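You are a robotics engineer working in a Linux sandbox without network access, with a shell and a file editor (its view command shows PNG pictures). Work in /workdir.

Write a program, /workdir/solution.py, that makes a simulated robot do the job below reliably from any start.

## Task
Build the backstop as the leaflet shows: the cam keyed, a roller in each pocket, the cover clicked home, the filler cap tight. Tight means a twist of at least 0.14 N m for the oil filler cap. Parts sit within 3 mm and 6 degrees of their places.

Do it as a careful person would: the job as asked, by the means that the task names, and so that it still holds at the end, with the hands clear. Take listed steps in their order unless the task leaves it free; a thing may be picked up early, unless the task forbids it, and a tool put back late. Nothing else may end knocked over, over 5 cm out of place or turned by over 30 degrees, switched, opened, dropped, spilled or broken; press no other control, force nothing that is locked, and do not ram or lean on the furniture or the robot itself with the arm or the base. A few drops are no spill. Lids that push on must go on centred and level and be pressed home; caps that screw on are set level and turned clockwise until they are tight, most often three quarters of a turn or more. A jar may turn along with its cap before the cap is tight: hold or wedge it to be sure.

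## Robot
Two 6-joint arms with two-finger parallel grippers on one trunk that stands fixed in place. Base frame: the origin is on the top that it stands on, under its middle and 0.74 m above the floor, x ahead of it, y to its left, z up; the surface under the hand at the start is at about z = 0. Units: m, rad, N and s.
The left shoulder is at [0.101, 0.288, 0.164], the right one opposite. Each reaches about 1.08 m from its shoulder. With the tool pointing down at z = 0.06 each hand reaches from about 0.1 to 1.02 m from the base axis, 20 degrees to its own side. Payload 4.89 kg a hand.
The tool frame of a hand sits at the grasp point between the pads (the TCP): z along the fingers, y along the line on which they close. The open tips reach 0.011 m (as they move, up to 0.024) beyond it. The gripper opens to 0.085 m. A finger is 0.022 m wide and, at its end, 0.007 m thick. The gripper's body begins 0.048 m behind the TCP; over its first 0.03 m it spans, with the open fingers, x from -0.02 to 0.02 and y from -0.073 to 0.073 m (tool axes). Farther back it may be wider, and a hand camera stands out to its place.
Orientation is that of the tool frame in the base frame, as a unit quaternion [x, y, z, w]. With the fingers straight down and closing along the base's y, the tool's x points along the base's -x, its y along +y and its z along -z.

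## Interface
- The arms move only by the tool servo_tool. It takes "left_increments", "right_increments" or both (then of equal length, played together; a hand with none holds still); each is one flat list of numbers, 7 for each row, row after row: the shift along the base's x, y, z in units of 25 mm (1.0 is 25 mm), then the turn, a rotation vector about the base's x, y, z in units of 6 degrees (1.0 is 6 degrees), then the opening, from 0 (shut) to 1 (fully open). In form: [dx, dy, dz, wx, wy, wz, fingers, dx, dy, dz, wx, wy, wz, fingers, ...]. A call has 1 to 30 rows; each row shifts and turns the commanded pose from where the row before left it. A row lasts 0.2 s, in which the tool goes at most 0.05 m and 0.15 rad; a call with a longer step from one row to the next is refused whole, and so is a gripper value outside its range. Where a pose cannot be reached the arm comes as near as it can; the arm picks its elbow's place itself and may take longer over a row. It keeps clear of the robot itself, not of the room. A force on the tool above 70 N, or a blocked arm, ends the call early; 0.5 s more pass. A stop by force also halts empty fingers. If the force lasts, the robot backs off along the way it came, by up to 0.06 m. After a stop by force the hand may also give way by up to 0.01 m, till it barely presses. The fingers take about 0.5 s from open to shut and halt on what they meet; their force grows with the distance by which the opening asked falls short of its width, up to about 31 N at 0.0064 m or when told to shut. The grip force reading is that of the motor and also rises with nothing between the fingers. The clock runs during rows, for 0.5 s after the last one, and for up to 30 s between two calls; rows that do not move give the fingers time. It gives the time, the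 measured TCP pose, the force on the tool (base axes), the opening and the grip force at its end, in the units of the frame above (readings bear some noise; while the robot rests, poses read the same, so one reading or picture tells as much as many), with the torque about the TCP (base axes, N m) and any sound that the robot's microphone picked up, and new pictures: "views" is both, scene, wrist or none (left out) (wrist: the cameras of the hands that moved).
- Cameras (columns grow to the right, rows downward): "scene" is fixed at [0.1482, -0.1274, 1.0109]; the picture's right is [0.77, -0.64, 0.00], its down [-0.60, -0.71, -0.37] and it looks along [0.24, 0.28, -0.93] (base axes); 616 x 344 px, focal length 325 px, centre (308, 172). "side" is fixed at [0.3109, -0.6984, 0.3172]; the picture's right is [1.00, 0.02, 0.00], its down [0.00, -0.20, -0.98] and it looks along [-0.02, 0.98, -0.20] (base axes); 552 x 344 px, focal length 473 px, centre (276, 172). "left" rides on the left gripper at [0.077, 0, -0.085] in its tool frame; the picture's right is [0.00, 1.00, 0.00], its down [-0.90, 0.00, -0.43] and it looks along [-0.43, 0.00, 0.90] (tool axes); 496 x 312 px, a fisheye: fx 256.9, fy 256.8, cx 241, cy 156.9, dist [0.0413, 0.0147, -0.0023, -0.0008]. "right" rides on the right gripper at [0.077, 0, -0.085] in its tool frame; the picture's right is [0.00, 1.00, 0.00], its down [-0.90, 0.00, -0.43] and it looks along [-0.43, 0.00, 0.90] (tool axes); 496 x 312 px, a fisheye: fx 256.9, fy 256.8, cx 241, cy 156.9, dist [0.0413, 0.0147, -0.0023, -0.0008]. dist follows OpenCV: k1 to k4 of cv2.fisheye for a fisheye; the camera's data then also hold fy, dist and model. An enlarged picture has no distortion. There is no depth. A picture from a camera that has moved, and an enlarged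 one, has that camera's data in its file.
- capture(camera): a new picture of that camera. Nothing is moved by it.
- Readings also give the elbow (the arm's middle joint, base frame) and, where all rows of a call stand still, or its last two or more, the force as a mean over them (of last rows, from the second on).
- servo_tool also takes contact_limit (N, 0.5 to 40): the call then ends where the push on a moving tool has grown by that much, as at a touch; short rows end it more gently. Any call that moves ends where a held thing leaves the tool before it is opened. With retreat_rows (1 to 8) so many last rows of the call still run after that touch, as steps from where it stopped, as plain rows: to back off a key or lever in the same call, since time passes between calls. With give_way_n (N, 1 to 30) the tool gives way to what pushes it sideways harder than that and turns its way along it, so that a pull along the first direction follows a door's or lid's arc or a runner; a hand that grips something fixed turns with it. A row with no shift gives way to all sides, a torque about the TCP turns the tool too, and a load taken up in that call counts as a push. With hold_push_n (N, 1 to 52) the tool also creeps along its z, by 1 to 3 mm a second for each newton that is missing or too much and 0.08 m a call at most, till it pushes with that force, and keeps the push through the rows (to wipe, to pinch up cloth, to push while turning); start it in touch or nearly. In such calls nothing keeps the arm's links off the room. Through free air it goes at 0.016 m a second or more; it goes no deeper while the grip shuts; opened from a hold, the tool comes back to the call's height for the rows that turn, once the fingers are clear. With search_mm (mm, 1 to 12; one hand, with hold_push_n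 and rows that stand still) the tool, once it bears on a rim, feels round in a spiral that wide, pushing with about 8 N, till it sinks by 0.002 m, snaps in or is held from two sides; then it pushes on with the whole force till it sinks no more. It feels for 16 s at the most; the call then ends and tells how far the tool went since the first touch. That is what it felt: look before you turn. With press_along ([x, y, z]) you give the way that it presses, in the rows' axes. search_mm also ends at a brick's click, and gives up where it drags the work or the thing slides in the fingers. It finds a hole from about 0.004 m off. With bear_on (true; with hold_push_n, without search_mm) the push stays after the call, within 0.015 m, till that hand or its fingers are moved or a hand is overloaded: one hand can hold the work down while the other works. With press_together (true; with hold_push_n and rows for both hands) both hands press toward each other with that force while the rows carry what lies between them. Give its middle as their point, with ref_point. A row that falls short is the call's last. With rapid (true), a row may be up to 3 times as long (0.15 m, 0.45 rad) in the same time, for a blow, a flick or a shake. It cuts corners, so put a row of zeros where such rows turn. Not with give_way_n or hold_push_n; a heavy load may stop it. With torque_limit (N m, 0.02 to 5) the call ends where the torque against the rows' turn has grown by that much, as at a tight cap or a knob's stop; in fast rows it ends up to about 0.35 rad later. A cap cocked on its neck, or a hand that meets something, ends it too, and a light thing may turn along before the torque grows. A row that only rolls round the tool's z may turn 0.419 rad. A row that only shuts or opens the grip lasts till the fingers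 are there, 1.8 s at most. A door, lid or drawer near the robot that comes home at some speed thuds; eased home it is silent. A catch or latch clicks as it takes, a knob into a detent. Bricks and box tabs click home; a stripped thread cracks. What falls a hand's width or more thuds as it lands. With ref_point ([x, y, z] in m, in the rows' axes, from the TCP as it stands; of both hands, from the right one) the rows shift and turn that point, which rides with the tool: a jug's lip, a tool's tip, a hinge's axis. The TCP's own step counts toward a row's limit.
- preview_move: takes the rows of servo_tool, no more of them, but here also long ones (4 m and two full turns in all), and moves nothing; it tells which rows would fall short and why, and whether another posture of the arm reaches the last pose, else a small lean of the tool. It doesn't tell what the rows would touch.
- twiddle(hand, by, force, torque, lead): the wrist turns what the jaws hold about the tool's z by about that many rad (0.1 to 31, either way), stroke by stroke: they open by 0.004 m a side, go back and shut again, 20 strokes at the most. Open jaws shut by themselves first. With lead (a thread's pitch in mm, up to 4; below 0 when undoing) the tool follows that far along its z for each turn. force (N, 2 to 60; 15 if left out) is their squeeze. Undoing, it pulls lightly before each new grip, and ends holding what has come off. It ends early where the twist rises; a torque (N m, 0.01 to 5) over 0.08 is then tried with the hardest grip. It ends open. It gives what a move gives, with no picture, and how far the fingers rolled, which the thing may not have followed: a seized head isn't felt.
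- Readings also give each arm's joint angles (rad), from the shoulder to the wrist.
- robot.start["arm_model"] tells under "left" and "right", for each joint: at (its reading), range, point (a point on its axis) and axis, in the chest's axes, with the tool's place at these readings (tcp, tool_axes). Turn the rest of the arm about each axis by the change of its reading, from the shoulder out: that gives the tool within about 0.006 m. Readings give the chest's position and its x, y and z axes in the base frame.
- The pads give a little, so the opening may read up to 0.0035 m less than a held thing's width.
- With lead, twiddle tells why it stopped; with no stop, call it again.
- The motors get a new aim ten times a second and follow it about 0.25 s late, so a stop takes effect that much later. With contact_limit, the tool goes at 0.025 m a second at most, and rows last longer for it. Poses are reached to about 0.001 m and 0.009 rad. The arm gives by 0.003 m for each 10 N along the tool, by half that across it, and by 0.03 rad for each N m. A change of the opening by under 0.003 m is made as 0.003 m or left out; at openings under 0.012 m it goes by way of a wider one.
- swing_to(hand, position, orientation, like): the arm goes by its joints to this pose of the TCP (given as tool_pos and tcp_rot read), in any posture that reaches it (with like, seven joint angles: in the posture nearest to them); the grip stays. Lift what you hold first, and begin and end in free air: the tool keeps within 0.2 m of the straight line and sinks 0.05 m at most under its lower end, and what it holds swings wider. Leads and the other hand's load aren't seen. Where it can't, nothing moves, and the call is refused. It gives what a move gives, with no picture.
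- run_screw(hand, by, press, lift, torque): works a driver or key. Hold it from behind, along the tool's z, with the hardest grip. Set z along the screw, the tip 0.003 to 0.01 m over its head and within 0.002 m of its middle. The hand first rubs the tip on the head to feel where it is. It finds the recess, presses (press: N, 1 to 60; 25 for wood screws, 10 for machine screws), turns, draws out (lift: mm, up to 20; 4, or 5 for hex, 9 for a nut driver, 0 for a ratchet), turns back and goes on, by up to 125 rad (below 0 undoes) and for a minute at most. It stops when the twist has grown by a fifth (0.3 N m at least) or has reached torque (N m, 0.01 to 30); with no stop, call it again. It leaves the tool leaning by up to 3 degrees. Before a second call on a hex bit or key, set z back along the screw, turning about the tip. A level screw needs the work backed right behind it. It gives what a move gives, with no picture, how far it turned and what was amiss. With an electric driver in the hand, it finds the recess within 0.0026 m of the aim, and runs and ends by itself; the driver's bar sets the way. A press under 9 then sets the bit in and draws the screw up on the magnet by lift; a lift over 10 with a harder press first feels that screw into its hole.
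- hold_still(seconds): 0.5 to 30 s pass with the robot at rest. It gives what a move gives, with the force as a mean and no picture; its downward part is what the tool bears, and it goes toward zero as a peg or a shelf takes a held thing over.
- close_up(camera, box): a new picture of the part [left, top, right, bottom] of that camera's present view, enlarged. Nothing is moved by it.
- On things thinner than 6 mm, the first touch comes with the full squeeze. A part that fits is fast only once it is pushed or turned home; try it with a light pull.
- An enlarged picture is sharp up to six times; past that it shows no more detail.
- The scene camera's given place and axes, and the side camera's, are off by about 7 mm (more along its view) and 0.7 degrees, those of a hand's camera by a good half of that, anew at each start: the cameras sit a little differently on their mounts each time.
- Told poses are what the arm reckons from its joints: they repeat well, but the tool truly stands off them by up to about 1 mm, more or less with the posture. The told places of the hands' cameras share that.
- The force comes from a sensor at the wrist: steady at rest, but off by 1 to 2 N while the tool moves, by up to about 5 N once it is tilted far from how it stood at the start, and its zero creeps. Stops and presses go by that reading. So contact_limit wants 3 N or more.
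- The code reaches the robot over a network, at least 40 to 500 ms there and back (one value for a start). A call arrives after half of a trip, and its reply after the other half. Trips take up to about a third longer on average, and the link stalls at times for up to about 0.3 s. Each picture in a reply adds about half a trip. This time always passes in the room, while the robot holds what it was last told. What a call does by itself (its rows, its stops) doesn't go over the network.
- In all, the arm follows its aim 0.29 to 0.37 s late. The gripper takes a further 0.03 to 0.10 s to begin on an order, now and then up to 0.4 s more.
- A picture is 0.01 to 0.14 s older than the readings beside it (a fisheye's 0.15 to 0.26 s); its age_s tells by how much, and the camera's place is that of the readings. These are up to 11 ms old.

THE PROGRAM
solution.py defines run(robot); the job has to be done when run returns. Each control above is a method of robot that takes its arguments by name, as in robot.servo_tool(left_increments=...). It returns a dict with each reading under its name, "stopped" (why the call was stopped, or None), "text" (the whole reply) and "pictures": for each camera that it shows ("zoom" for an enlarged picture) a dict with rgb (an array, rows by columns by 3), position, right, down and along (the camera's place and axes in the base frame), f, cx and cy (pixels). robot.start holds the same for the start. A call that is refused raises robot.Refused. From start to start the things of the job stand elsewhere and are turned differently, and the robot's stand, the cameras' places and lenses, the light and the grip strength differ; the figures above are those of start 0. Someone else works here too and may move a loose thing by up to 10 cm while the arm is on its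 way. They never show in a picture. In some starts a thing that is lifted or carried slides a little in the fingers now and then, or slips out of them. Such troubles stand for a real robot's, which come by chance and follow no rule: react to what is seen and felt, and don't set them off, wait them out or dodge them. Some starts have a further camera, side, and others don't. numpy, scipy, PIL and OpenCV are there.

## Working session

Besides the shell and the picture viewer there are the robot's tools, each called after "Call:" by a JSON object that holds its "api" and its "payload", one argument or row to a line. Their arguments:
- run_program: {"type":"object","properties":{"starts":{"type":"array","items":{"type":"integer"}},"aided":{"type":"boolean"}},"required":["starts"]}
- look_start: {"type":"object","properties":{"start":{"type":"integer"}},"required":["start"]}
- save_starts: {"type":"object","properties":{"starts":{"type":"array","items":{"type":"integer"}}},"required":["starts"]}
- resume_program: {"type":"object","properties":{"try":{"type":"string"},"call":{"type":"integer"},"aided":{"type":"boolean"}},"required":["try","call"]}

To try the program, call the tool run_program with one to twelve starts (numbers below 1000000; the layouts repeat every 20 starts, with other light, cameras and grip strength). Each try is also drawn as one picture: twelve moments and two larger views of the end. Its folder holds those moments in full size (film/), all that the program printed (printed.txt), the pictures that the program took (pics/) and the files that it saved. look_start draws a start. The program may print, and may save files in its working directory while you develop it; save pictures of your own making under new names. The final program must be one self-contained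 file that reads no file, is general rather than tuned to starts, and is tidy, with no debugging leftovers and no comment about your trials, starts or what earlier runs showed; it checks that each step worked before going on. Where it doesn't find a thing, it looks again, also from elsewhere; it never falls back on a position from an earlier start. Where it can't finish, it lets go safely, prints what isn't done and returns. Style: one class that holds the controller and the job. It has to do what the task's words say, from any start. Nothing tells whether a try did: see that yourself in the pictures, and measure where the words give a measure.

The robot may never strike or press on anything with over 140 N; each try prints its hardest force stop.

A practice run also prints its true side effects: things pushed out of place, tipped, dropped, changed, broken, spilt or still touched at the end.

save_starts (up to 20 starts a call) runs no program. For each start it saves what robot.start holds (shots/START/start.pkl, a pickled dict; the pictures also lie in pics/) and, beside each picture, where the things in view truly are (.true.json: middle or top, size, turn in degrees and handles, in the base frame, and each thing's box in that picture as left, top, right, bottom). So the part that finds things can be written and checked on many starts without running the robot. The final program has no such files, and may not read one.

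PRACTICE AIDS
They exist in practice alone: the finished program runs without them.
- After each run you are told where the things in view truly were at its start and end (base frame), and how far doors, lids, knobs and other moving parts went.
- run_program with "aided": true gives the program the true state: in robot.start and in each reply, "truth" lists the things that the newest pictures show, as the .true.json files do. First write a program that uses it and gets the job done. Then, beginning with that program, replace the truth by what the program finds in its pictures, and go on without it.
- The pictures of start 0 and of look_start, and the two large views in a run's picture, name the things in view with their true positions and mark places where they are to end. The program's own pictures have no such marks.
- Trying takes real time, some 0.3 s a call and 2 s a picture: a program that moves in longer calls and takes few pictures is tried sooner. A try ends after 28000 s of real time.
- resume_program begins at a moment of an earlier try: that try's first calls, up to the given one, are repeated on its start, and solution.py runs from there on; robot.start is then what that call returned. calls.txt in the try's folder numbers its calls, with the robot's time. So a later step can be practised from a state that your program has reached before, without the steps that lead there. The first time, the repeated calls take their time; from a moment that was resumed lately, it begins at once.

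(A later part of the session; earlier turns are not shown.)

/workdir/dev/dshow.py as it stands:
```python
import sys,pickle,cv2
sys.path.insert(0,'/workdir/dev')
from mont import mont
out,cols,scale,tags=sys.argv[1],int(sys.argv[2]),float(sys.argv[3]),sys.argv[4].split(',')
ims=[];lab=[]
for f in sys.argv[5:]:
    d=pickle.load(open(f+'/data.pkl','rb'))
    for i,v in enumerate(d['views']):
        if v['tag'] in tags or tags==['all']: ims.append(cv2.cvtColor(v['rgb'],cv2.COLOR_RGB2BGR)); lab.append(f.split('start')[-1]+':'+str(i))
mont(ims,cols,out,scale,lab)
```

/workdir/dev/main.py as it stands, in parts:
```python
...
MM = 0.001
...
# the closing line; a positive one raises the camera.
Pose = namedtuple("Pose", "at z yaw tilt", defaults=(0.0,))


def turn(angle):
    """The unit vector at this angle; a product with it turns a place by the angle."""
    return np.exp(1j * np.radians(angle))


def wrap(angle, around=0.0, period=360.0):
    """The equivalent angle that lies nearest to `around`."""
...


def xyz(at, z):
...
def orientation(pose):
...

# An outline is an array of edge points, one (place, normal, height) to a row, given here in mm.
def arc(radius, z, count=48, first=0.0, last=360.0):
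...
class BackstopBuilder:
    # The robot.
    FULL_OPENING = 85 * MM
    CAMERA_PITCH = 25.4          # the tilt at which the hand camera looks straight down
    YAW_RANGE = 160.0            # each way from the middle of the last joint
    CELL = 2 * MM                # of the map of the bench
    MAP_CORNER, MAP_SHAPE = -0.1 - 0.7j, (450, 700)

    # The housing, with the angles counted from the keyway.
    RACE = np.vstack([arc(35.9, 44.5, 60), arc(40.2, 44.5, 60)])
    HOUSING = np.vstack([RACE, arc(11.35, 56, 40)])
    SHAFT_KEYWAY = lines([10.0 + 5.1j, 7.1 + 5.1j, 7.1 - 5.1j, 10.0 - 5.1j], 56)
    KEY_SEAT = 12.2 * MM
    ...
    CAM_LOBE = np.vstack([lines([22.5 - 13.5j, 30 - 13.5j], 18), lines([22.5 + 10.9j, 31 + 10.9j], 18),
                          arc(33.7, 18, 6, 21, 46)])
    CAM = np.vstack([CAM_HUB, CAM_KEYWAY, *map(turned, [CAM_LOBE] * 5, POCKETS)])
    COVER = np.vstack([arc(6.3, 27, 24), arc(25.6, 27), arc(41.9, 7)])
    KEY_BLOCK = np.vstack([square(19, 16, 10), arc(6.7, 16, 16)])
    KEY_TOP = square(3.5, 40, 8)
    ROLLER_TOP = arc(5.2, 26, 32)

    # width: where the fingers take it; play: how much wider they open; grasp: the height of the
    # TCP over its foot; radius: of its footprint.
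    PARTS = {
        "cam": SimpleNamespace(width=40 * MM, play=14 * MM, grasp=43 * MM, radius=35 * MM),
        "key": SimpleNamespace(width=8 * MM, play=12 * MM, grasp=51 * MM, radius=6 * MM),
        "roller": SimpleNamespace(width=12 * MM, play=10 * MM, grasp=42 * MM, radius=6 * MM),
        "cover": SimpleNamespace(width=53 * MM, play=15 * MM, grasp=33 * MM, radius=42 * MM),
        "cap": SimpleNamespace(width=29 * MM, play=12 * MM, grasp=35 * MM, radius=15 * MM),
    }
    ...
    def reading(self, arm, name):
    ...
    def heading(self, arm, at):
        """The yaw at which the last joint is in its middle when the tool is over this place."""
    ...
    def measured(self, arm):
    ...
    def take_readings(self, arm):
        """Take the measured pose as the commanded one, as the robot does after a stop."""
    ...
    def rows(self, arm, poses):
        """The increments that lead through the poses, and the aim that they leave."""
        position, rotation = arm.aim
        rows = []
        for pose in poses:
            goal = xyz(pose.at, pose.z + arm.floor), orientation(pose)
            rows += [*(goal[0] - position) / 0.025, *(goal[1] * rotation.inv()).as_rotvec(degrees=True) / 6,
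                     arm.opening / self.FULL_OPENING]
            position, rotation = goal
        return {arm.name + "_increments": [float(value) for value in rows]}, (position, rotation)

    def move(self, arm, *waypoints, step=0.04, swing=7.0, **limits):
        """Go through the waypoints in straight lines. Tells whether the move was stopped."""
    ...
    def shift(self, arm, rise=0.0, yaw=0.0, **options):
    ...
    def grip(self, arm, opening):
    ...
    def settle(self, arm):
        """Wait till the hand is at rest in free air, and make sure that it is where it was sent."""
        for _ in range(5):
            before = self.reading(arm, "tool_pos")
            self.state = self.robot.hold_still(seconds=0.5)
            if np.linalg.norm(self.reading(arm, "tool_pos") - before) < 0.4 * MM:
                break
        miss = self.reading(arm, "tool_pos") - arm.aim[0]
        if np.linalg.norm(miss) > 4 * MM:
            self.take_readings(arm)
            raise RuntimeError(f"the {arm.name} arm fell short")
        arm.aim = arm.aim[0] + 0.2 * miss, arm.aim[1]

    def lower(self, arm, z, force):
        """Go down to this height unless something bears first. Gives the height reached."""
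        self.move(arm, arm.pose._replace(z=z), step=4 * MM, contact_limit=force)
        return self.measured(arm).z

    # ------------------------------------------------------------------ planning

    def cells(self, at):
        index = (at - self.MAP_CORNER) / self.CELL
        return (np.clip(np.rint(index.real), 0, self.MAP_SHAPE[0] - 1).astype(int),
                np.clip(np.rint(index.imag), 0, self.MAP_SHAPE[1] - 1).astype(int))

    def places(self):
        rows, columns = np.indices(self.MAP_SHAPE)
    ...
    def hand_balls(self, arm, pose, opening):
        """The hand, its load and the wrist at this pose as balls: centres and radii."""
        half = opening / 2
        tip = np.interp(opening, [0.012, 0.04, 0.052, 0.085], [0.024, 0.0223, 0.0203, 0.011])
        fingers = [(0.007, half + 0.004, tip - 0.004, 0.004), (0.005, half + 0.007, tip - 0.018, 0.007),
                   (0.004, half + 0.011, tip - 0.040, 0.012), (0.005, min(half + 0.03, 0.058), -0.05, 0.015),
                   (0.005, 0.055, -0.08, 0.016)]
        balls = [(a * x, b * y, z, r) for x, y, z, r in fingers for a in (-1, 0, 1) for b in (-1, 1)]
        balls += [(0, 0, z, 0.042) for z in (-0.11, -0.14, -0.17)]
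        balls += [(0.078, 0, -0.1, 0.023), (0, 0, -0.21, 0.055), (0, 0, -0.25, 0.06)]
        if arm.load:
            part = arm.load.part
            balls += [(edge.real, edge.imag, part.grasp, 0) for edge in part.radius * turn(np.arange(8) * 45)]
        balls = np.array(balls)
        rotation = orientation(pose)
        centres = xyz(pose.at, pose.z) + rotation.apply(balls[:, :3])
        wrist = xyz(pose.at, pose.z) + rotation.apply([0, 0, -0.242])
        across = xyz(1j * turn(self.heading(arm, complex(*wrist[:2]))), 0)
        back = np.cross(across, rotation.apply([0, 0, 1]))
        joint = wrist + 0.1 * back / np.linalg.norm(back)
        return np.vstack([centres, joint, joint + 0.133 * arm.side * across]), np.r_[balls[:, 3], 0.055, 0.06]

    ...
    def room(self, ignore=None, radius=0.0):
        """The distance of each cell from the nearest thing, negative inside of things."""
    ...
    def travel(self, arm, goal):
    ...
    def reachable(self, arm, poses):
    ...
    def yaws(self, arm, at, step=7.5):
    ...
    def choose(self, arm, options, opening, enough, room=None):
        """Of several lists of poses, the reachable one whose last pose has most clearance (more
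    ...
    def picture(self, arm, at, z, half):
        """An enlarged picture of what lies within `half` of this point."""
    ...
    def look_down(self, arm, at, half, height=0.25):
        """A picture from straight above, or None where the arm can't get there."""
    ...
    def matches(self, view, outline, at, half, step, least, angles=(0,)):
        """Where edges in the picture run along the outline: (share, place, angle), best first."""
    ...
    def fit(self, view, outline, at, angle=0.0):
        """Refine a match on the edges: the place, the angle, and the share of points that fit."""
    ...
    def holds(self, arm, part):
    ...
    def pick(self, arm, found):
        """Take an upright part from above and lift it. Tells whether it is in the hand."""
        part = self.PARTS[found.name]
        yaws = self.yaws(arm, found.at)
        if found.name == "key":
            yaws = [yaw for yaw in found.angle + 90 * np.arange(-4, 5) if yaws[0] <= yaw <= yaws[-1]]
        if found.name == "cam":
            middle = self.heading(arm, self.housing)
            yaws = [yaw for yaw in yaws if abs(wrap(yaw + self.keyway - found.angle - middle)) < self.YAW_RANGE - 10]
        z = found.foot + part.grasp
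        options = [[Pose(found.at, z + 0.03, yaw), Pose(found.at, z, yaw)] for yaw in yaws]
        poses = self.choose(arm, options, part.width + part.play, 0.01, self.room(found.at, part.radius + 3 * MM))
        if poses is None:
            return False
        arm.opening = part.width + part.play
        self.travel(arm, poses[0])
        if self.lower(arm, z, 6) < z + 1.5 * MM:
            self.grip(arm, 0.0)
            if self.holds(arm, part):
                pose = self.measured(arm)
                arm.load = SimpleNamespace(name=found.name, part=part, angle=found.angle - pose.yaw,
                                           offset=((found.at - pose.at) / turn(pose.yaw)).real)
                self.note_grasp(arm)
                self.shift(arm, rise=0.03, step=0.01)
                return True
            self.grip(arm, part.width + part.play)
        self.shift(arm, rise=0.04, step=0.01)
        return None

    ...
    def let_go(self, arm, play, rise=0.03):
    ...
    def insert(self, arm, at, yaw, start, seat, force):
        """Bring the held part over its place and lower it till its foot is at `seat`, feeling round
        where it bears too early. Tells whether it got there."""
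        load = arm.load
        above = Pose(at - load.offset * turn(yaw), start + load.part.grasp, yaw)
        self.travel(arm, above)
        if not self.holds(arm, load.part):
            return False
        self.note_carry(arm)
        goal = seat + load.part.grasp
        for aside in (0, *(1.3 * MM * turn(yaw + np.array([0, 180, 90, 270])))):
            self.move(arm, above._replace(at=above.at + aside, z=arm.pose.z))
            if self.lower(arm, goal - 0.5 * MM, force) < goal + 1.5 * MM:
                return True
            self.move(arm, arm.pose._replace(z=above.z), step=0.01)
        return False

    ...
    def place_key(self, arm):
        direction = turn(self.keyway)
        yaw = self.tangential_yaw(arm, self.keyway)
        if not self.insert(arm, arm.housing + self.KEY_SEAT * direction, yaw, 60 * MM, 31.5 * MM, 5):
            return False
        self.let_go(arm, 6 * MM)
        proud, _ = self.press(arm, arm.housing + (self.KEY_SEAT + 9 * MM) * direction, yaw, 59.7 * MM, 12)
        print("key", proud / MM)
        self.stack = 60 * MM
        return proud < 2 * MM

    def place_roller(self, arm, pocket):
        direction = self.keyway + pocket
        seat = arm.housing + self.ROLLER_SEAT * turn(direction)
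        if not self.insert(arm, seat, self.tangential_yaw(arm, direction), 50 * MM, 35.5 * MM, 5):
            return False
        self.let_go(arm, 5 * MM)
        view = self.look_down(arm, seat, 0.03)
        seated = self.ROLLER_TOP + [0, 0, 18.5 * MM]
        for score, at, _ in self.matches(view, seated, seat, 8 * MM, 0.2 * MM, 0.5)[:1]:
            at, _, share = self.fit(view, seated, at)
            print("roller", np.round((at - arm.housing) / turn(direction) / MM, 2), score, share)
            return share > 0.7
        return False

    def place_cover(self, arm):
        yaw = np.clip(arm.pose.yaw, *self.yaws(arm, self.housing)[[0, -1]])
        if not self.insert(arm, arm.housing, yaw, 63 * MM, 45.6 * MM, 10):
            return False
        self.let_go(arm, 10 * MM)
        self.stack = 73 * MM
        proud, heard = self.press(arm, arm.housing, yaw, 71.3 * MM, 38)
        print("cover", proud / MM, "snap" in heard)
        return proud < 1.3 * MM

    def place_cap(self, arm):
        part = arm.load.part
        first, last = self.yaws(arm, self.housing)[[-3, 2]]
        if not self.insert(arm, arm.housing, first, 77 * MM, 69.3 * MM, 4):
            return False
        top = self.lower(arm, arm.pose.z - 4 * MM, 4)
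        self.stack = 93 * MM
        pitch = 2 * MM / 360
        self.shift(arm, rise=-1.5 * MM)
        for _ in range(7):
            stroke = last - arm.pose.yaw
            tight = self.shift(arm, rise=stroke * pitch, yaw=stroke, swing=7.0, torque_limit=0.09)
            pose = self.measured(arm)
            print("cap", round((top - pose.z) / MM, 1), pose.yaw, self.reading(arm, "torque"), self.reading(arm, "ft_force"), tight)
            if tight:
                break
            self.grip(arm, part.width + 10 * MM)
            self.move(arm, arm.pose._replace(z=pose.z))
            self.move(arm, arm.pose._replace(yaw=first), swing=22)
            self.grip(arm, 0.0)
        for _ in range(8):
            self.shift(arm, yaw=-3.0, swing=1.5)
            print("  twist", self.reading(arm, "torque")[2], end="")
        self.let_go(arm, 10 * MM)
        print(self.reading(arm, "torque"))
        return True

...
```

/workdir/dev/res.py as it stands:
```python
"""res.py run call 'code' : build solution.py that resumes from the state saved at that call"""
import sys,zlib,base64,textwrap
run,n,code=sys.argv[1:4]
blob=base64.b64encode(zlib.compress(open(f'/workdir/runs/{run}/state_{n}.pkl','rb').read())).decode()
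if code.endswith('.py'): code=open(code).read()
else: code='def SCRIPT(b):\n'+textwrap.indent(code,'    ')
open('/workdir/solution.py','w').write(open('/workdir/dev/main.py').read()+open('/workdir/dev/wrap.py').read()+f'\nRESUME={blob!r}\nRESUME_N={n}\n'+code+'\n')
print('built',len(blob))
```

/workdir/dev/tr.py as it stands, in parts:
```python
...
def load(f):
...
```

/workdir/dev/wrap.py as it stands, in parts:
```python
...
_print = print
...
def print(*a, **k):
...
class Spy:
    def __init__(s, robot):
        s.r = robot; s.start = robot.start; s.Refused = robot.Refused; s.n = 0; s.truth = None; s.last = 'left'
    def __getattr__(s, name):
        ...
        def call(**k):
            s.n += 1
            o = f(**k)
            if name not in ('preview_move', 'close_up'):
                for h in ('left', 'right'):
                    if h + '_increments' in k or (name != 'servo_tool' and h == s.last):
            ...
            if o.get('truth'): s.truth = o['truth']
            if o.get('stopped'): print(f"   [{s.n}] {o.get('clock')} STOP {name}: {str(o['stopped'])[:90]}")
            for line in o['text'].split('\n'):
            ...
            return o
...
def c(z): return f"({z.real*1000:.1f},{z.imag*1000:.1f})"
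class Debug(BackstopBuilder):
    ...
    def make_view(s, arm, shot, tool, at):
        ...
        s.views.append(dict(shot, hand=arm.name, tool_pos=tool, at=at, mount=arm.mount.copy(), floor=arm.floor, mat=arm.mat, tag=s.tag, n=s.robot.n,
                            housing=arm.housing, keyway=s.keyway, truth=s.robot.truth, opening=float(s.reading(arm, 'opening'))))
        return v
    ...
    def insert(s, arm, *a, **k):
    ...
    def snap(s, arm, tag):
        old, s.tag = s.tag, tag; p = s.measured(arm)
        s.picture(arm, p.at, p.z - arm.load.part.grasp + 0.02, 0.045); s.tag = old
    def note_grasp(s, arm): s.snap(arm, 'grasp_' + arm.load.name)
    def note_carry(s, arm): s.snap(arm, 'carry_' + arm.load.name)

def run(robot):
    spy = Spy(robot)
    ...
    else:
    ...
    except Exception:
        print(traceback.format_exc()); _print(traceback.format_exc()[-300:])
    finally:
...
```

View /tmp/a.png

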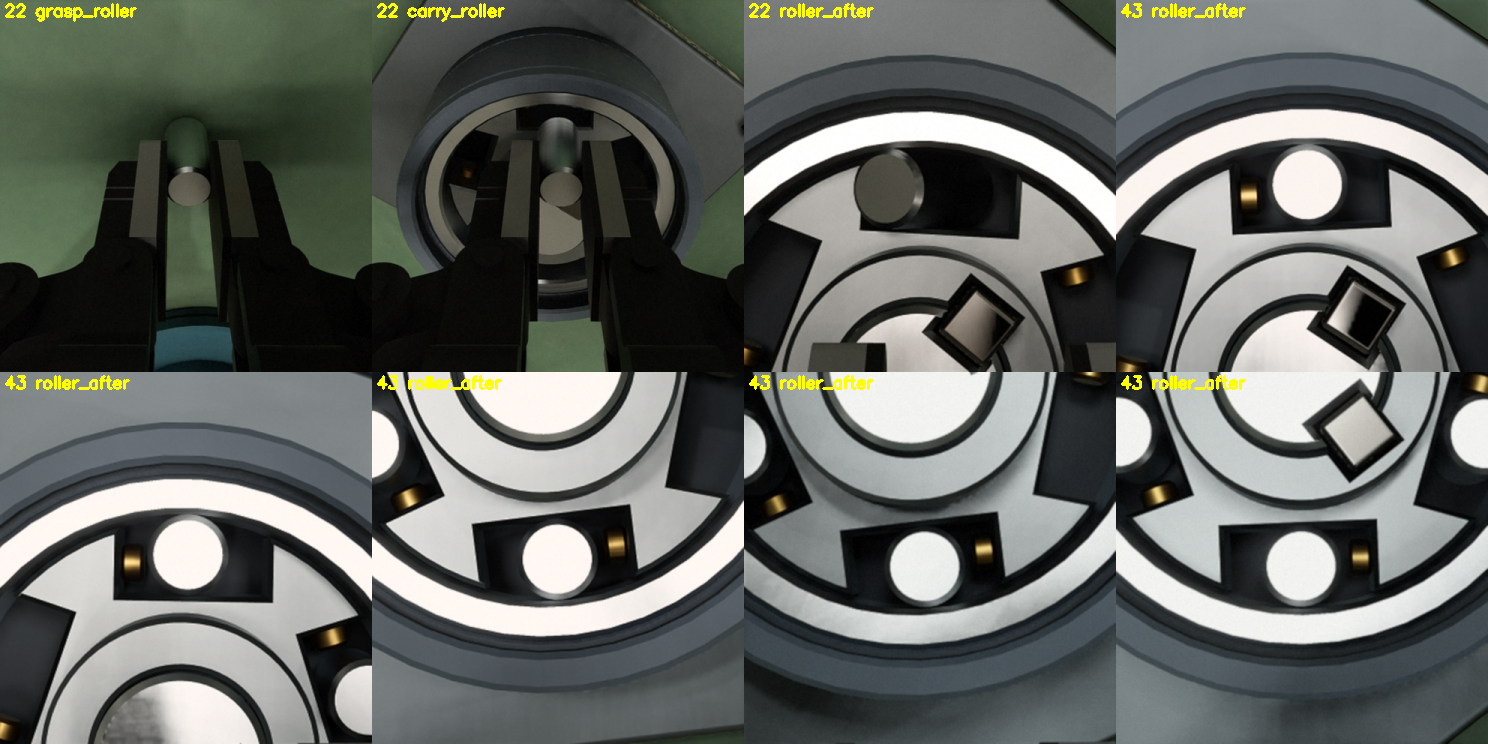

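```bash
cd /workdir; cp dev/main.py dev/main_v1.py; python - <<'E'
s=open('dev/main.py').read()
def rep(a,b,new):
    global s
    i=s.index(a); j=s.index(b,i); s=s[:i]+new+s[j:]
rep('    # width: where the fingers','    def __init__','''    # width: where the fingers take it; play: how much wider they open; radius: of its footprint;
    # hold: where its foot is from the TCP, and the tool's tilt. A roller is taken with the corners
    # of the fingers, which fit between the cam's hub and the rim, so that it is set almost down.
    PARTS = {
        "cam": SimpleNamespace(width=40 * MM, play=14 * MM, radius=35 * MM, hold=Hold(0, 43 * MM, 0)),
        "key": SimpleNamespace(width=8 * MM, play=12 * MM, radius=6 * MM, hold=Hold(0, 51 * MM, 0)),
        "roller": SimpleNamespace(width=12 * MM, play=10 * MM, radius=6 * MM, hold=Hold(-4 * MM, 45.4 * MM, 30)),
        "cover": SimpleNamespace(width=53 * MM, play=15 * MM, radius=42 * MM, hold=Hold(0, 33 * MM, 0)),
        "cap": SimpleNamespace(width=29 * MM, play=12 * MM, radius=15 * MM, hold=Hold(0, 35 * MM, 0)),
    }

''')
s=s.replace('''Pose = namedtuple("Pose", "at z yaw tilt", defaults=(0.0,))
''','''Pose = namedtuple("Pose", "at z yaw tilt", defaults=(0.0,))

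# A held part is upright when the tool has this tilt; its foot is then so far ahead of the TCP (away
# from the camera) and so far below it.
Hold = namedtuple("Hold", "ahead below tilt")
''')
s=s.replace('''# An outline is an array''','''def holding(hold, at, foot, yaw):
    """The pose at which a held part stands upright with its foot at this place and height."""
    return Pose(at - hold.ahead * turn(yaw), foot + hold.below, yaw, hold.tilt)


# An outline is an array''')
s=s.replace('''        rows = []
        for pose in poses:
            goal = xyz(pose.at, pose.z + arm.floor), orientation(pose)
''','''        points = np.array([xyz(pose.at, pose.z + arm.floor) for pose in poses])
        if np.linalg.norm(points - position, axis=1).max() < self.LEAST_SHIFT:
            points[:] = position
        rows = []
        for goal in zip(points, map(orientation, poses)):
''').replace('''    YAW_RANGE = 160.0 ''','''    LEAST_SHIFT = 1.5 * MM       # the arm doesn't follow a shorter move
    YAW_RANGE = 160.0 ''')
rep('        miss = self.reading(arm, "tool_pos") - arm.aim[0]','    # ------------------------------------------------------------------ planning','''        if np.linalg.norm(self.reading(arm, "tool_pos") - arm.aim[0]) > 4 * MM:
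            self.take_readings(arm)
            raise RuntimeError(f"the {arm.name} arm fell short")
        self.trim(arm, 0.3)

    def trim(self, arm, gain):
        """Have the next move make up for a part of the hand's present miss. Gives the level miss."""
        position, rotation = arm.aim
        miss = self.reading(arm, "tool_pos") - position
        twist = (Rotation.from_quat(self.reading(arm, "tcp_rot")) * rotation.inv()).as_rotvec()
        arm.aim = position + gain * miss, Rotation.from_rotvec(gain * twist) * rotation
        return np.hypot(*miss[:2])

    def approach(self, arm, goal):
        """Come down to the goal in short steps, each of which corrects the one before."""
        steps = [goal._replace(z=goal.z + rise * MM) for rise in (8, 6, 4, 2, 0)]
        self.travel(arm, steps[0])
        for pose in steps[1:]:
            self.move(arm, pose, pose)
            if self.trim(arm, 0.6) < 0.3 * MM:
                break

    def lower(self, arm, z, force):
        """Go down to this height unless something bears first. Gives the height reached."""
        goal = arm.pose._replace(z=z)
        if self.move(arm, goal, step=4 * MM, contact_limit=force):
            arm.pose = goal._replace(z=arm.pose.z)
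            arm.aim = xyz(goal.at, arm.pose.z + arm.floor), orientation(goal)
        return self.measured(arm).z

''')
s=s.replace('''            part = arm.load.part
            balls += [(edge.real, edge.imag, part.grasp, 0) for edge in part.radius * turn(np.arange(8) * 45)]
''','''            ahead, below, tilt = arm.load.hold
            foot = xyz(ahead + arm.load.part.radius * turn(np.arange(8) * 45), -below)
            balls += [(*edge, 0) for edge in orientation(Pose(0, 0, 0, tilt)).inv().apply(foot)]
''')
rep('        z = found.foot + part.grasp','    def note_grasp','''        options = [[holding(part.hold, found.at, found.foot + rise, yaw) for rise in (0.025, 0)] for yaw in yaws]
        poses = self.choose(arm, options, part.width + part.play, 0.01, self.room(found.at, part.radius + 3 * MM))
        if poses is None:
            return False
        arm.opening = part.width + part.play
        self.approach(arm, poses[0])
        if self.lower(arm, poses[1].z, 6) < poses[1].z + 1.5 * MM:
            self.grip(arm, 0.0)
            if self.holds(arm, part):
                pose = self.measured(arm)
                hold = Hold(((found.at - pose.at) / turn(pose.yaw)).real, pose.z - found.foot, part.hold.tilt)
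                arm.load = SimpleNamespace(name=found.name, part=part, hold=hold, angle=found.angle - pose.yaw)
                self.note_grasp(arm)
                self.shift(arm, rise=0.03, step=0.01)
                return True
            self.grip(arm, part.width + part.play)
        self.shift(arm, rise=0.04, step=0.01)
        return None

''')
rep('        load = arm.load\n        above = Pose','    def note_carry','''        above, goal = (holding(arm.load.hold, at, foot, yaw) for foot in (start, seat))
        for aside in (0, *(0.9 * MM * turn(yaw + np.array([0, 180, 90, 270])))):
            self.approach(arm, above._replace(at=above.at + aside))
            if not self.holds(arm, arm.load.part):
                return False
            self.note_carry(arm)
            if self.lower(arm, goal.z, force) < goal.z + 2 * MM:
                return True
            self.move(arm, arm.pose._replace(z=above.z), step=0.01)
        return False

''')
rep('    def place_roller','    def place_cover','''    def place_roller(self, arm, pocket):
        direction = self.keyway + pocket
        seat = arm.housing + self.ROLLER_SEAT * turn(direction)
        inward = np.angle(arm.housing - seat, deg=True)
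        middle = self.heading(arm, self.housing)
        options = sorted((abs(skew), wrap(inward + skew, middle)) for skew in range(-20, 21, 5))
        for skew, yaw in options:
            foot = (25.4 + 0.08 * skew) * MM
            if self.reachable(arm, [holding(arm.load.hold, seat, z, yaw) for z in (0.06, foot)]):
                break
        print("pocket", pocket, skew, yaw)
        if not self.insert(arm, seat, yaw, 50 * MM, foot, 5):
            return False
        self.note_carry(arm)
        self.let_go(arm, 4 * MM)
        self.grip(arm, 0.06)
        view = self.look_down(arm, seat, 0.03)
        seated = self.ROLLER_TOP + [0, 0, 18.5 * MM]
        for score, at, _ in self.matches(view, seated, seat, 8 * MM, 0.2 * MM, 0.5)[:1]:
            at, _, share = self.fit(view, seated, at)
            print("roller", np.round((at - arm.housing) / turn(direction) / MM, 2), score, share)
            return share > 0.7
        return False

''')
s=s.replace("63 * MM, 45.6 * MM, 10)","60 * MM, 45.3 * MM, 10)").replace("60 * MM, 31.5 * MM, 5)","60 * MM, 31 * MM, 5)").replace("77 * MM, 69.3 * MM, 4)","77 * MM, 68.5 * MM, 4)")
open('dev/main.py','w').write(s)
w=open('dev/wrap.py').read()
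w=w.replace("s.picture(arm, p.at, p.z - arm.load.part.grasp + 0.02, 0.045)","s.picture(arm, p.at + arm.load.hold.ahead * turn(p.yaw), p.z - arm.load.hold.below + 0.02, 0.045)")
w=w.replace("housing=arm.housing,","housing=arm.housing, hold=arm.load and tuple(arm.load.hold), pose=tuple(s.measured(arm)),")
w=w.replace("if o.get('stopped'): print","if o.get('stopped') and 'as much as was asked' not in o['stopped']: print")
w=w.replace("_print(traceback.format_exc()[-300:])","_print(traceback.format_exc()[-90:])")
open('dev/wrap.py','w').write(w)
E
cat > dev/x_cap.py <<'E'

def place_cap(self, arm):
    part = arm.load.part
    first, last = self.yaws(arm, self.housing)[[-3, 2]]
    variant = VARIANT[0]
    if variant == 0: first = self.heading(arm, self.housing)
    if not self.insert(arm, arm.housing, first, 77 * MM, 68.5 * MM, 4):
        return False
    top = self.lower(arm, arm.pose.z - 4 * MM, 4)
    self.stack = 93 * MM
    print('variant', variant)
    def show(tag):
        p = self.measured(arm)
        print(tag, round((top - p.z) / MM, 1), round(p.yaw), round(p.tilt, 1), c(p.at - arm.housing), self.reading(arm, "torque"), self.reading(arm, "ft_force"), self.state['stopped'],
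              [l for l in self.state['text'].split('\n') if not l.startswith(('left', 'right', 'chest', 'clock'))])
    if variant == 0:
        for k in range(5):
            self.state = self.robot.twiddle(hand=arm.name, by=7.0, force=15, torque=0.16, lead=2.0); show('tw')
            if 'tight' in self.state['text'] or 'rose' in self.state['text']: break
        self.take_readings(arm); arm.opening = part.width + 10 * MM; arm.load = None
        self.shift(arm, rise=0.03, step=0.01)
        return True
    opts = dict(hold_push_n=8) if variant == 1 else dict(hold_push_n=8, give_way_n=2)
    for _ in range(8):
        tight = False
        for half in range(2):
            tight = self.shift(arm, yaw=-140, swing=7.0, torque_limit=0.09, **opts); show('cap')
            self.take_readings(arm)
            if tight: break
        if tight: break
        self.grip(arm, part.width + 10 * MM)
        z = self.measured(arm).z
        self.take_readings(arm)
        self.move(arm, Pose(arm.housing, z + 4 * MM, arm.pose.yaw), Pose(arm.housing, z + 4 * MM, first), swing=22)
        self.trim(arm, 0.7); self.move(arm, Pose(arm.housing, z, first), Pose(arm.housing, z, first))
        self.grip(arm, 0.0); show('grip')
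    for _ in range(8):
        self.shift(arm, yaw=-4.0, swing=1.5, **opts); show('  twist'); self.take_readings(arm)
    self.let_go(arm, 10 * MM)
    return True
Debug.place_cap = place_cap
VARIANT = [0]
def SCRIPT(b):
    t = [x for x in b.robot.start['truth'] if 'key' in x['name']]
    VARIANT[0] = {(380, 165): 0, (380, 215): 1}.get((round(t[0]['centre'][0] * 1000), round(t[0]['centre'][1] * 1000)), 2) if t else 2
    b.run()
E
cat dev/main.py dev/wrap.py dev/x_cap.py > solution.py; python -m py_compile solution.py; python -m pyflakes solution.py 2>/dev/null | head; grep -n "part.grasp\|\.offset" solution.py
```

```text
(no output)
```

Call:
{"api": "run_program", "payload": {
  "starts": [22,21,43],
  "aided": true
}}

```text
start 22: the program ran to its end; ended at 712 s after 397 calls; force stops 0; side effects: none; picture: runs/021_start22/film.png
truly, at the start (base frame, m): star cam middle [0.33, 0.43, 0.017], turned -171.0 degrees; black shaft key middle [0.38, 0.165, 0.022], turned -90.0 degrees; clutch roller middle [0.266, 0.26, 0.013], turned -130.0 degrees; clutch roller middle [0.467, 0.112, 0.013], turned 139.0 degrees; clutch roller middle [0.401, -0.059, 0.013], turned -40.0 degrees; clutch roller middle [0.15, 0.014, 0.013], turned -49.0 degrees; clutch roller middle [0.045, -0.142, 0.013], turned -143.0 degrees; backstop cover middle [0.377, 0.263, 0.014], turned -64.0 degrees; oil filler cap middle [0.373, -0.174, 0.012], turned 54.0 degrees; wire brush middle [0.61, 0.445, 0.02], turned -110.0 degrees; backstop leaflet middle [0.599, 0.03, 0.133], turned -87.0 degrees; masking tape middle [0.59, -0.355, 0.013], turned -90.0 degrees
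truly, at the end (base frame, m): star cam middle [0.339, 0.045, 0.035], turned -90.0 degrees; black shaft key middle [0.328, 0.045, 0.042], turned -89.0 degrees; clutch roller middle [0.316, 0.029, 0.031], turned -87.0 degrees; clutch roller middle [0.348, 0.017, 0.031], turned 37.0 degrees; clutch roller middle [0.35, 0.072, 0.031], turned -157.0 degrees; clutch roller middle [0.368, 0.044, 0.031], turned 52.0 degrees; clutch roller middle [0.318, 0.063, 0.031], turned 173.0 degrees; backstop cover middle [0.34, 0.045, 0.058], turned -66.0 degrees; oil filler cap middle [0.34, 0.045, 0.075], turned 168.0 degrees; wire brush middle [0.61, 0.445, 0.02], turned -110.0 degrees; masking tape middle [0.59, -0.355, 0.013], turned -90.0 degrees

start 21: the program ran to its end; ended at 672 s after 415 calls; force stops 0; side effects: none; picture: runs/021_start21/film.png
truly, at the start (base frame, m): star cam middle [0.223, 0.202, 0.017], turned 146.0 degrees; black shaft key middle [0.38, 0.215, 0.022], turned -90.0 degrees; clutch roller middle [0.303, 0.25, 0.013], turned -51.0 degrees; clutch roller middle [0.202, 0.071, 0.013], turned -19.0 degrees; clutch roller middle [0.335, 0.211, 0.013], turned -87.0 degrees; clutch roller middle [0.357, -0.121, 0.013], turned -40.0 degrees; clutch roller middle [0.333, -0.03, 0.013], turned -108.0 degrees; backstop cover middle [0.354, 0.375, 0.014], turned -110.0 degrees; oil filler cap middle [0.307, -0.289, 0.012], turned 33.0 degrees; backstop leaflet middle [0.586, 0.066, 0.133], turned -90.0 degrees; wire brush middle [0.61, 0.495, 0.02], turned -110.0 degrees; masking tape middle [0.59, -0.305, 0.013], turned -90.0 degrees
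truly, at the end (base frame, m): star cam middle [0.34, 0.095, 0.035], turned -89.0 degrees; black shaft key middle [0.328, 0.095, 0.042], turned -89.0 degrees; clutch roller middle [0.316, 0.079, 0.031], turned -15.0 degrees; clutch roller middle [0.369, 0.093, 0.031], turned 110.0 degrees; clutch roller middle [0.349, 0.068, 0.031], turned 2.0 degrees; clutch roller middle [0.318, 0.114, 0.031], turned 14.0 degrees; clutch roller middle [0.35, 0.122, 0.031], turned 172.0 degrees; backstop cover middle [0.34, 0.095, 0.058], turned -111.0 degrees; oil filler cap middle [0.34, 0.095, 0.076], turned 21.0 degrees; wire brush middle [0.61, 0.495, 0.02], turned -110.0 degrees; masking tape middle [0.59, -0.305, 0.013], turned -90.0 degrees
ise RuntimeError(f"the {arm.name} arm fell short")
RuntimeError: the right arm fell short

start 43: the program ran to its end; ended at 637 s after 414 calls; force stops 0; side effects: none; picture: runs/021_start43/film.png
truly, at the start (base frame, m): star cam middle [0.223, 0.086, 0.017], turned -95.0 degrees; black shaft key middle [0.43, 0.215, 0.022], turned -90.0 degrees; clutch roller middle [0.525, 0.065, 0.013], turned 70.0 degrees; clutch roller middle [0.463, 0.024, 0.013], turned -137.0 degrees; clutch roller middle [0.496, -0.091, 0.013], turned 13.0 degrees; clutch roller middle [0.489, 0.064, 0.013], turned -159.0 degrees; clutch roller middle [0.171, -0.095, 0.013], turned 157.0 degrees; backstop cover middle [0.48, 0.383, 0.014], turned -8.0 degrees; oil filler cap middle [0.229, -0.064, 0.012], turned 175.0 degrees; backstop leaflet middle [0.656, 0.03, 0.133], turned -88.0 degrees; masking tape middle [0.64, -0.305, 0.013], turned -90.0 degrees; wire brush middle [0.66, 0.495, 0.02], turned -110.0 degrees
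truly, at the end (base frame, m): star cam middle [0.389, 0.095, 0.035], turned -89.0 degrees; black shaft key middle [0.378, 0.095, 0.042], turned -91.0 degrees; clutch roller middle [0.366, 0.079, 0.031], turned 112.0 degrees; clutch roller middle [0.419, 0.094, 0.031], turned 76.0 degrees; clutch roller middle [0.4, 0.122, 0.031], turned -96.0 degrees; clutch roller middle [0.397, 0.067, 0.031], turned -84.0 degrees; clutch roller middle [0.368, 0.113, 0.031], turned 173.0 degrees; backstop cover middle [0.39, 0.095, 0.058], turned -10.0 degrees; oil filler cap middle [0.39, 0.095, 0.076], turned -126.0 degrees; wire brush middle [0.66, 0.495, 0.02], turned -110.0 degrees
ise RuntimeError(f"the {arm.name} arm fell short")
RuntimeError: the right arm fell short
```

```bash
cd /workdir; for s in 22 21 43; do f=runs/021_start$s/log.txt; echo "== $s"; grep -E "^(roller|pocket|cam|key|cover)|heard|STOP" $f | cut -c1-70 | tr '\n' ';' | cut -c1-900; echo; grep insert $f | awk '{printf "%s %s; ",$4,$6}'; echo; sed -n '/^variant/,/Traceback/p' $f | cut -c1-330 | sed 's/; the commanded.*\[/ [/' | head -24; done
```

```text
== 22
cam (-0.3413767869265283-0.06876783382830237j) 0.04000074601287906 1.0;key 0.5170079684795672;pocket 36 0 34.01419059621362;roller (28.9-1.56j) 0.96060777 1.0;pocket 108 0 106.01419059621362;roller (28.66-0.79j) 0.9464787 1.0;pocket 180 0 -181.9858094037864;roller (28.38-1.33j) 0.9510468 1.0;pocket 252 0 -109.98580940378636;roller (28.7-0.97j) 0.9642726 1.0;pocket 324 0 -37.985809403786384;roller (28.53-1.19j) 0.94824106 1.0;   [358] heard: snap;cover 0.6170079684795771 True;   [394] 703.5 STOP twiddle: the twist at the wrist rose to the torque;

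True 60.8; True 81.7; True 71.0; True 70.0; True 71.4; True 70.8; True 70.4; True 80.1; True 103.5; 
variant 0
tw 2.2 4 0.3 (-0.3,-0.0) [ 0.01 -0.15 -0.01] [-0.9 -0.3  0.7] None ['fingers rolled: 6.999', 'strokes: 4']
tw 3.7 -38 0.6 (-1.1,-0.5) [-0.07 -0.09  0.01] [-0.6  0.2 -0.3] None ['fingers rolled: 6.999', 'strokes: 4']
   [394] 703.5 STOP twiddle: the twist at the wrist rose to the torque asked for
tw 3.9 50 -0.5 (-0.1,-0.4) [ 0.01 -0.1   0.01] [-0.6 -0.3  0.2] the twist at the wrist rose to the torque asked for ['fingers rolled: 4.73', 'strokes: 4', 'stopped: the twist at the wrist rose to the torque asked for']
[397] t=711 end
== 21
cam (-0.18873262366031485+0.24654483054047105j) 0.21128183692277958 1.;key 0.28125782864944077;pocket 36 0 33.975385526753826;roller (28.75-0.93j) 0.9537214 1.0;pocket 108 0 105.97538552675388;roller (28.45+0.39j) 0.9615648 1.0;pocket 180 0 -182.02461447324612;roller (28.73-1.53j) 0.945235 1.0;pocket 252 0 -110.02461447324609;roller (28.51-1.82j) 0.9561278 1.0;pocket 324 0 -38.02461447324612;roller (28.39-2.43j) 0.9469152 1.0;   [330] heard: snap;cover 0.2812578286494338 True;   [403] 649.3 STOP servo_tool: stopped in row 7 (right hand): the tor;

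True 60.6; True 82.3; True 69.2; True 71.1; True 71.1; True 71.1; True 70.9; True 78.8; True 103.8; 
variant 1
cap 0.5 48 0.2 (-0.1,-0.5) [-0.01  0.09  0.04] [-3.2 -3.6  5.7] None []
cap 1.1 -92 0.2 (0.0,0.0) [-0.02  0.    0.05] [-1.4 -1.6  7.5] None []
grip 3.4 188 0.0 (0.0,-0.4) [ 0.   -0.11 -0.01] [-1.8 -2.5  0.9] None []
cap 3.9 48 -0.0 (-0.3,-0.6) [-0.07  0.03  0.02] [-1.9 -2.4  7.3] None []
cap 4.8 -92 0.2 (0.0,-0.1) [-0.05 -0.01  0.04] [-2.3 -3.2  9.2] None []
grip 4.6 188 -0.3 (0.1,-0.3) [ 0.05 -0.02  0.02] [ 0.1 -1.5 -0.5] None []
cap 5.3 49 -0.3 (-0.1,-0.5) [-0.14  0.    0.06] [-2.9 -3.   9.3] None []
cap 6.0 -92 0.0 (0.1,-0.4) [-0.06  0.05  0.08] [-2.3 -3.   9. ] None []
grip 8.0 188 0.0 (0.3,-0.2) [-0.07 -0.03  0.01] [-0.6 -1.4  3.3] None []
   [403] 649.3 STOP servo_tool: stopped in row 7 (right hand): the torque grew by the amount asked; the commanded pose is 
cap 8.1 154 0.0 (0.2,-0.4) [-0.03 -0.04  0.  ] [-0.2  0.1  0.5] stopped in row 7 (right hand): the torque grew by the amount asked ['stopped in row 7 (right hand): the torque grew by the amount asked; the commanded pose is now the measured one']
  twist 8.2 150 -0.1 (0.2,-0.4) [-0.03 -0.05  0.14] [-1.9 -1.8  7.2] None []
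  twist 8.2 147 -0.1 (0.2,-0.4) [0.   0.01 0.16] [-2.1 -3.2  9.9] None []
  twist 8.2 143 -0.0 (0.2,-0.4) [-0.02 -0.01  0.18] [-1.8 -2.2  7.2] None []
  twist 8.2 139 -0.1 (0.1,-0.4) [-0.03  0.02  0.19] [-1.6 -2.2  7.4] None []
  twist 8.2 134 -0.2 (0.1,-0.4) [ 0.02 -0.05  0.19] [-2.  -2.4  7. ] None []
  twist 8.2 131 -0.1 (0.1,-0.4) [ 0.12 -0.23  0.23] [-2.5 -2.7  7.5] None []
  twist 8.2 127 -0.1 (0.1,-0.4) [-0.03  0.    0.16] [-1.6 -1.9  7.3] None []
  twist 8.2 123 -0.1 (0.0,-0.4) [-0.05  0.    0.18] [-2.4 -2.8  9.6] None []
Traceback (most recent call last):
== 43
cam (0.23263828746300508-0.1605518956387525j) 0.05365698181486778 1.0;key -0.46181492746120295;pocket 36 0 34.04424624475213;roller (28.65-1.05j) 0.9469106 1.0;pocket 108 0 106.04424624475219;roller (28.94-2.03j) 0.9633458 1.0;pocket 180 0 -181.95575375524785;roller (28.97-0.63j) 0.95623887 1.0;pocket 252 0 -109.95575375524785;roller (28.86-1.24j) 0.9602733 1.0;pocket 324 0 -37.955753755247855;roller (28.76-1.1j) 0.9437072 1.0;   [362] heard: snap;cover -0.2618149274611903 True;   [402] 615.9 STOP servo_tool: stopped in row 18 (right hand): the to;

True 61.1; True 81.6; True 71.4; True 70.9; True 70.4; True 71.0; True 71.8; True 78.8; True 104.2; 
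variant 2
cap 0.6 45 0.1 (0.1,0.4) [-0.02  0.11  0.06] [1.8 1.6 8.1] None []
cap 1.4 -95 -0.0 (0.2,-0.2) [-0.06  0.06  0.05] [ 1.2 -0.9  6.8] None []
grip 3.9 185 0.4 (0.3,0.1) [0.01 0.01 0.02] [-0.1  1.4  0.4] None []
cap 4.6 45 0.2 (-0.1,0.1) [-0.12 -0.13  0.04] [-2.  -1.1  9. ] None []
cap 5.3 -95 -0.2 (-0.0,0.4) [-0.06  0.03  0.05] [ 1.5 -0.3  7.2] None []
grip 7.8 185 -0.0 (-0.0,0.2) [ 0.03 -0.05  0.03] [-0.5  2.4  0.6] None []
cap 8.5 45 -0.2 (-0.2,0.1) [-0.11 -0.07  0.02] [-1.3  0.   9.1] None []
   [402] 615.9 STOP servo_tool: stopped in row 18 (right hand): the torque grew by the amount asked; the commanded pose is
cap 8.9 -65 -0.4 (-0.2,0.5) [-0.04  0.03 -0.07] [-0.2  1.4  0.5] stopped in row 18 (right hand): the torque grew by the amount asked ['stopped in row 18 (right hand): the torque grew by the amount asked; the commanded pose is now the measured one']
  twist 8.9 -68 -0.4 (-0.2,0.5) [-0.13  0.32  0.08] [-1.2 -1.   9.8] None []
  twist 8.9 -72 -0.3 (-0.2,0.5) [-0.14  0.09  0.17] [-1.7 -1.4  9.7] None []
  twist 9.0 -76 -0.3 (-0.1,0.4) [-0.09  0.01  0.19] [-2.3 -1.5  9.6] None []
  twist 9.0 -80 -0.1 (-0.1,0.4) [-0.02  0.08  0.18] [-1.  -1.3  6.9] None []
  twist 9.0 -84 -0.2 (-0.1,0.4) [-0.01  0.12  0.19] [-0.9 -1.4  7.1] None []
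  twist 9.0 -88 -0.1 (-0.1,0.4) [-0.07  0.07  0.2 ] [-1.5 -1.8  9.5] None []
  twist 9.0 -92 -0.0 (-0.2,0.3) [-0.06  0.13  0.21] [3.  3.3 5.5] None []
  twist 9.0 -96 -0.0 (-0.1,0.3) [-0.09  0.09  0.2 ] [1.8 2.3 8.7] None []
Traceback (most recent call last):
```

```bash
cd /workdir; ls runs/021_start21/state*| tail -2; python dev/tr.py 021_start21 411 415; cat > dev/x1.py <<'E'
def SCRIPT(b):
    arm = b.arms[1]; b.state = b.robot.hold_still(seconds=0.5); b.take_readings(arm); arm.opening = 0.041
    b.move(arm, Pose(arm.housing, 0.13, 150)); b.settle(arm)
    def show(tag):
        t = {x['name'].split()[-1]: x for x in b.robot.truth}; p = b.measured(arm)
        print(tag, round(p.z / MM, 1), round(p.yaw), 'T', b.reading(arm, 'torque')[2], 'Fz', b.reading(arm, 'ft_force')[2], [(k, t[k]['centre'][2], t[k]['yaw']) for k in ('cap', 'cover') if k in t])
    def top():
        b.grip(arm, 0.0); b.approach(arm, Pose(arm.housing, 0.118, 150)); h = [b.lower(arm, 0.1, 5)]
        b.shift(arm, rise=0.006); h.append(b.lower(arm, 0.1, 5)); b.shift(arm, rise=0.015); b.grip(arm, 0.041); print('top', np.array(h) * 1000 - 24)
    b.picture(arm, arm.housing, 0.08, 0.05); show('start'); top()
    b.approach(arm, Pose(arm.housing, 0.105, 150)); b.lower(arm, 0.0985, 5); b.grip(arm, 0.0); b.picture(arm, arm.housing, 0.08, 0.05); show('grip')
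    for k in range(10):
        b.shift(arm, yaw=-5 if k < 4 else -15, swing=2.5); show('turn')
    b.grip(arm, 0.041); b.shift(arm, rise=0.03); b.picture(arm, arm.housing, 0.08, 0.05); show('end'); top()
E
python dev/res.py 021_start21 $(ls runs/021_start21/state* | sed 's/.*_//;s/.pkl//' | sort -n | tail -1) dev/x1.py
```

```text
runs/021_start21/state_331.pkl
runs/021_start21/state_82.pkl
411 sr3 h 8 z95.8 y123 e[-0.1 0. 0. ] F[-2.4 -2.8 9.6] T[-0.05 0. 0.18] o28.9
412 sr1 z94.6 y123 e[ 0.4 0.3 -1.2] F[-0.8 -0.5 5.8] T[ 0.09 -0.15 0.04] o39.6
413 sr4 z122.3 y123 e[ 0. 0.1 -3.5] F[-0.7 -0.1 -1.2] T[ 0.01 -0.1 0.01] o39.6
414 sr22 z355.9 y0 e[ 0.5 -0.1 -4.3] F[-0.6 0.2 -0.2] T[-0.04 -0.06 0.04] o39.6
415 hr0 s 0.5 z356.0 y0 e[ 0.5 0.1 -4.2] F[-0.3 0.1 -0.1] T[-0.03 -0.02 0.04] o39.6
built 11120
```

Call:
{"api": "resume_program", "payload": {
  "try": "021_start21",
  "call": 413,
  "aided": true
}}

```text
start 21: the program ran to its end; ended at 735 s after 45 calls; force stops 0; side effects: none; picture: runs/022_start21/film.png
truly, at the start (base frame, m): star cam middle [0.223, 0.202, 0.017], turned 146.0 degrees; black shaft key middle [0.38, 0.215, 0.022], turned -90.0 degrees; clutch roller middle [0.303, 0.25, 0.013], turned -51.0 degrees; clutch roller middle [0.202, 0.071, 0.013], turned -19.0 degrees; clutch roller middle [0.335, 0.211, 0.013], turned -87.0 degrees; clutch roller middle [0.357, -0.121, 0.013], turned -40.0 degrees; clutch roller middle [0.333, -0.03, 0.013], turned -108.0 degrees; backstop cover middle [0.354, 0.375, 0.014], turned -110.0 degrees; oil filler cap middle [0.307, -0.289, 0.012], turned 33.0 degrees; backstop leaflet middle [0.586, 0.066, 0.133], turned -90.0 degrees; wire brush middle [0.61, 0.495, 0.02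], turned -110.0 degrees; masking tape middle [0.59, -0.305, 0.013], turned -90.0 degrees
truly, at the end (base frame, m): star cam middle [0.34, 0.095, 0.035], turned -89.0 degrees; black shaft key middle [0.328, 0.095, 0.042], turned -89.0 degrees; clutch roller middle [0.316, 0.079, 0.031], turned -15.0 degrees; clutch roller middle [0.369, 0.093, 0.031], turned 110.0 degrees; clutch roller middle [0.349, 0.068, 0.031], turned 2.0 degrees; clutch roller middle [0.318, 0.114, 0.031], turned 14.0 degrees; clutch roller middle [0.35, 0.122, 0.031], turned 172.0 degrees; backstop cover middle [0.34, 0.095, 0.058], turned -111.0 degrees; oil filler cap middle [0.34, 0.095, 0.076], turned -89.0 degrees; backstop leaflet middle [0.586, 0.066, 0.133], turned -90.0 degrees; wire brush middle [0.61, 0.495, 0.02], turned -110.0 degrees
```

```bash
cd /workdir; cat runs/022_start21/log.txt | cut -c1-160; python dev/dshow.py /tmp/a.png 3 0.8 all runs/022_start21
```

```text
start 129.7 150 T 0.03 Fz -0.4 [('cap', 0.076, 21.0), ('cover', 0.058, -111.0)]
top [87.68 87.78]
grip 98.4 150 T 0.02 Fz 0.6 [('cap', 0.076, 21.0), ('cover', 0.058, -111.0)]
turn 98.4 145 T 0.04 Fz 0.1 [('cap', 0.076, 16.0), ('cover', 0.058, -111.0)]
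turn 98.4 140 T 0.06 Fz 0.2 [('cap', 0.076, 10.0), ('cover', 0.058, -111.0)]
turn 98.3 135 T 0.03 Fz -0.1 [('cap', 0.076, 6.0), ('cover', 0.058, -111.0)]
turn 98.3 130 T 0.06 Fz 0.2 [('cap', 0.076, 1.0), ('cover', 0.058, -111.0)]
turn 98.2 115 T 0.05 Fz -0.4 [('cap', 0.076, -14.0), ('cover', 0.058, -111.0)]
turn 98.2 100 T 0.07 Fz -0.4 [('cap', 0.076, -30.0), ('cover', 0.058, -111.0)]
turn 98.1 85 T 0.07 Fz -0.2 [('cap', 0.076, -44.0), ('cover', 0.058, -111.0)]
turn 98.0 70 T 0.05 Fz 0.3 [('cap', 0.076, -59.0), ('cover', 0.058, -111.0)]
turn 98.0 55 T 0.06 Fz 0.0 [('cap', 0.076, -74.0), ('cover', 0.058, -111.0)]
turn 97.9 40 T 0.08 Fz -0.1 [('cap', 0.076, -89.0), ('cover', 0.058, -111.0)]
end 127.8 40 T -0.01 Fz -0.3 [('cap', 0.076, -89.0), ('cover', 0.058, -111.0)]
top [87.28 87.28]
[376] t=735 end
```

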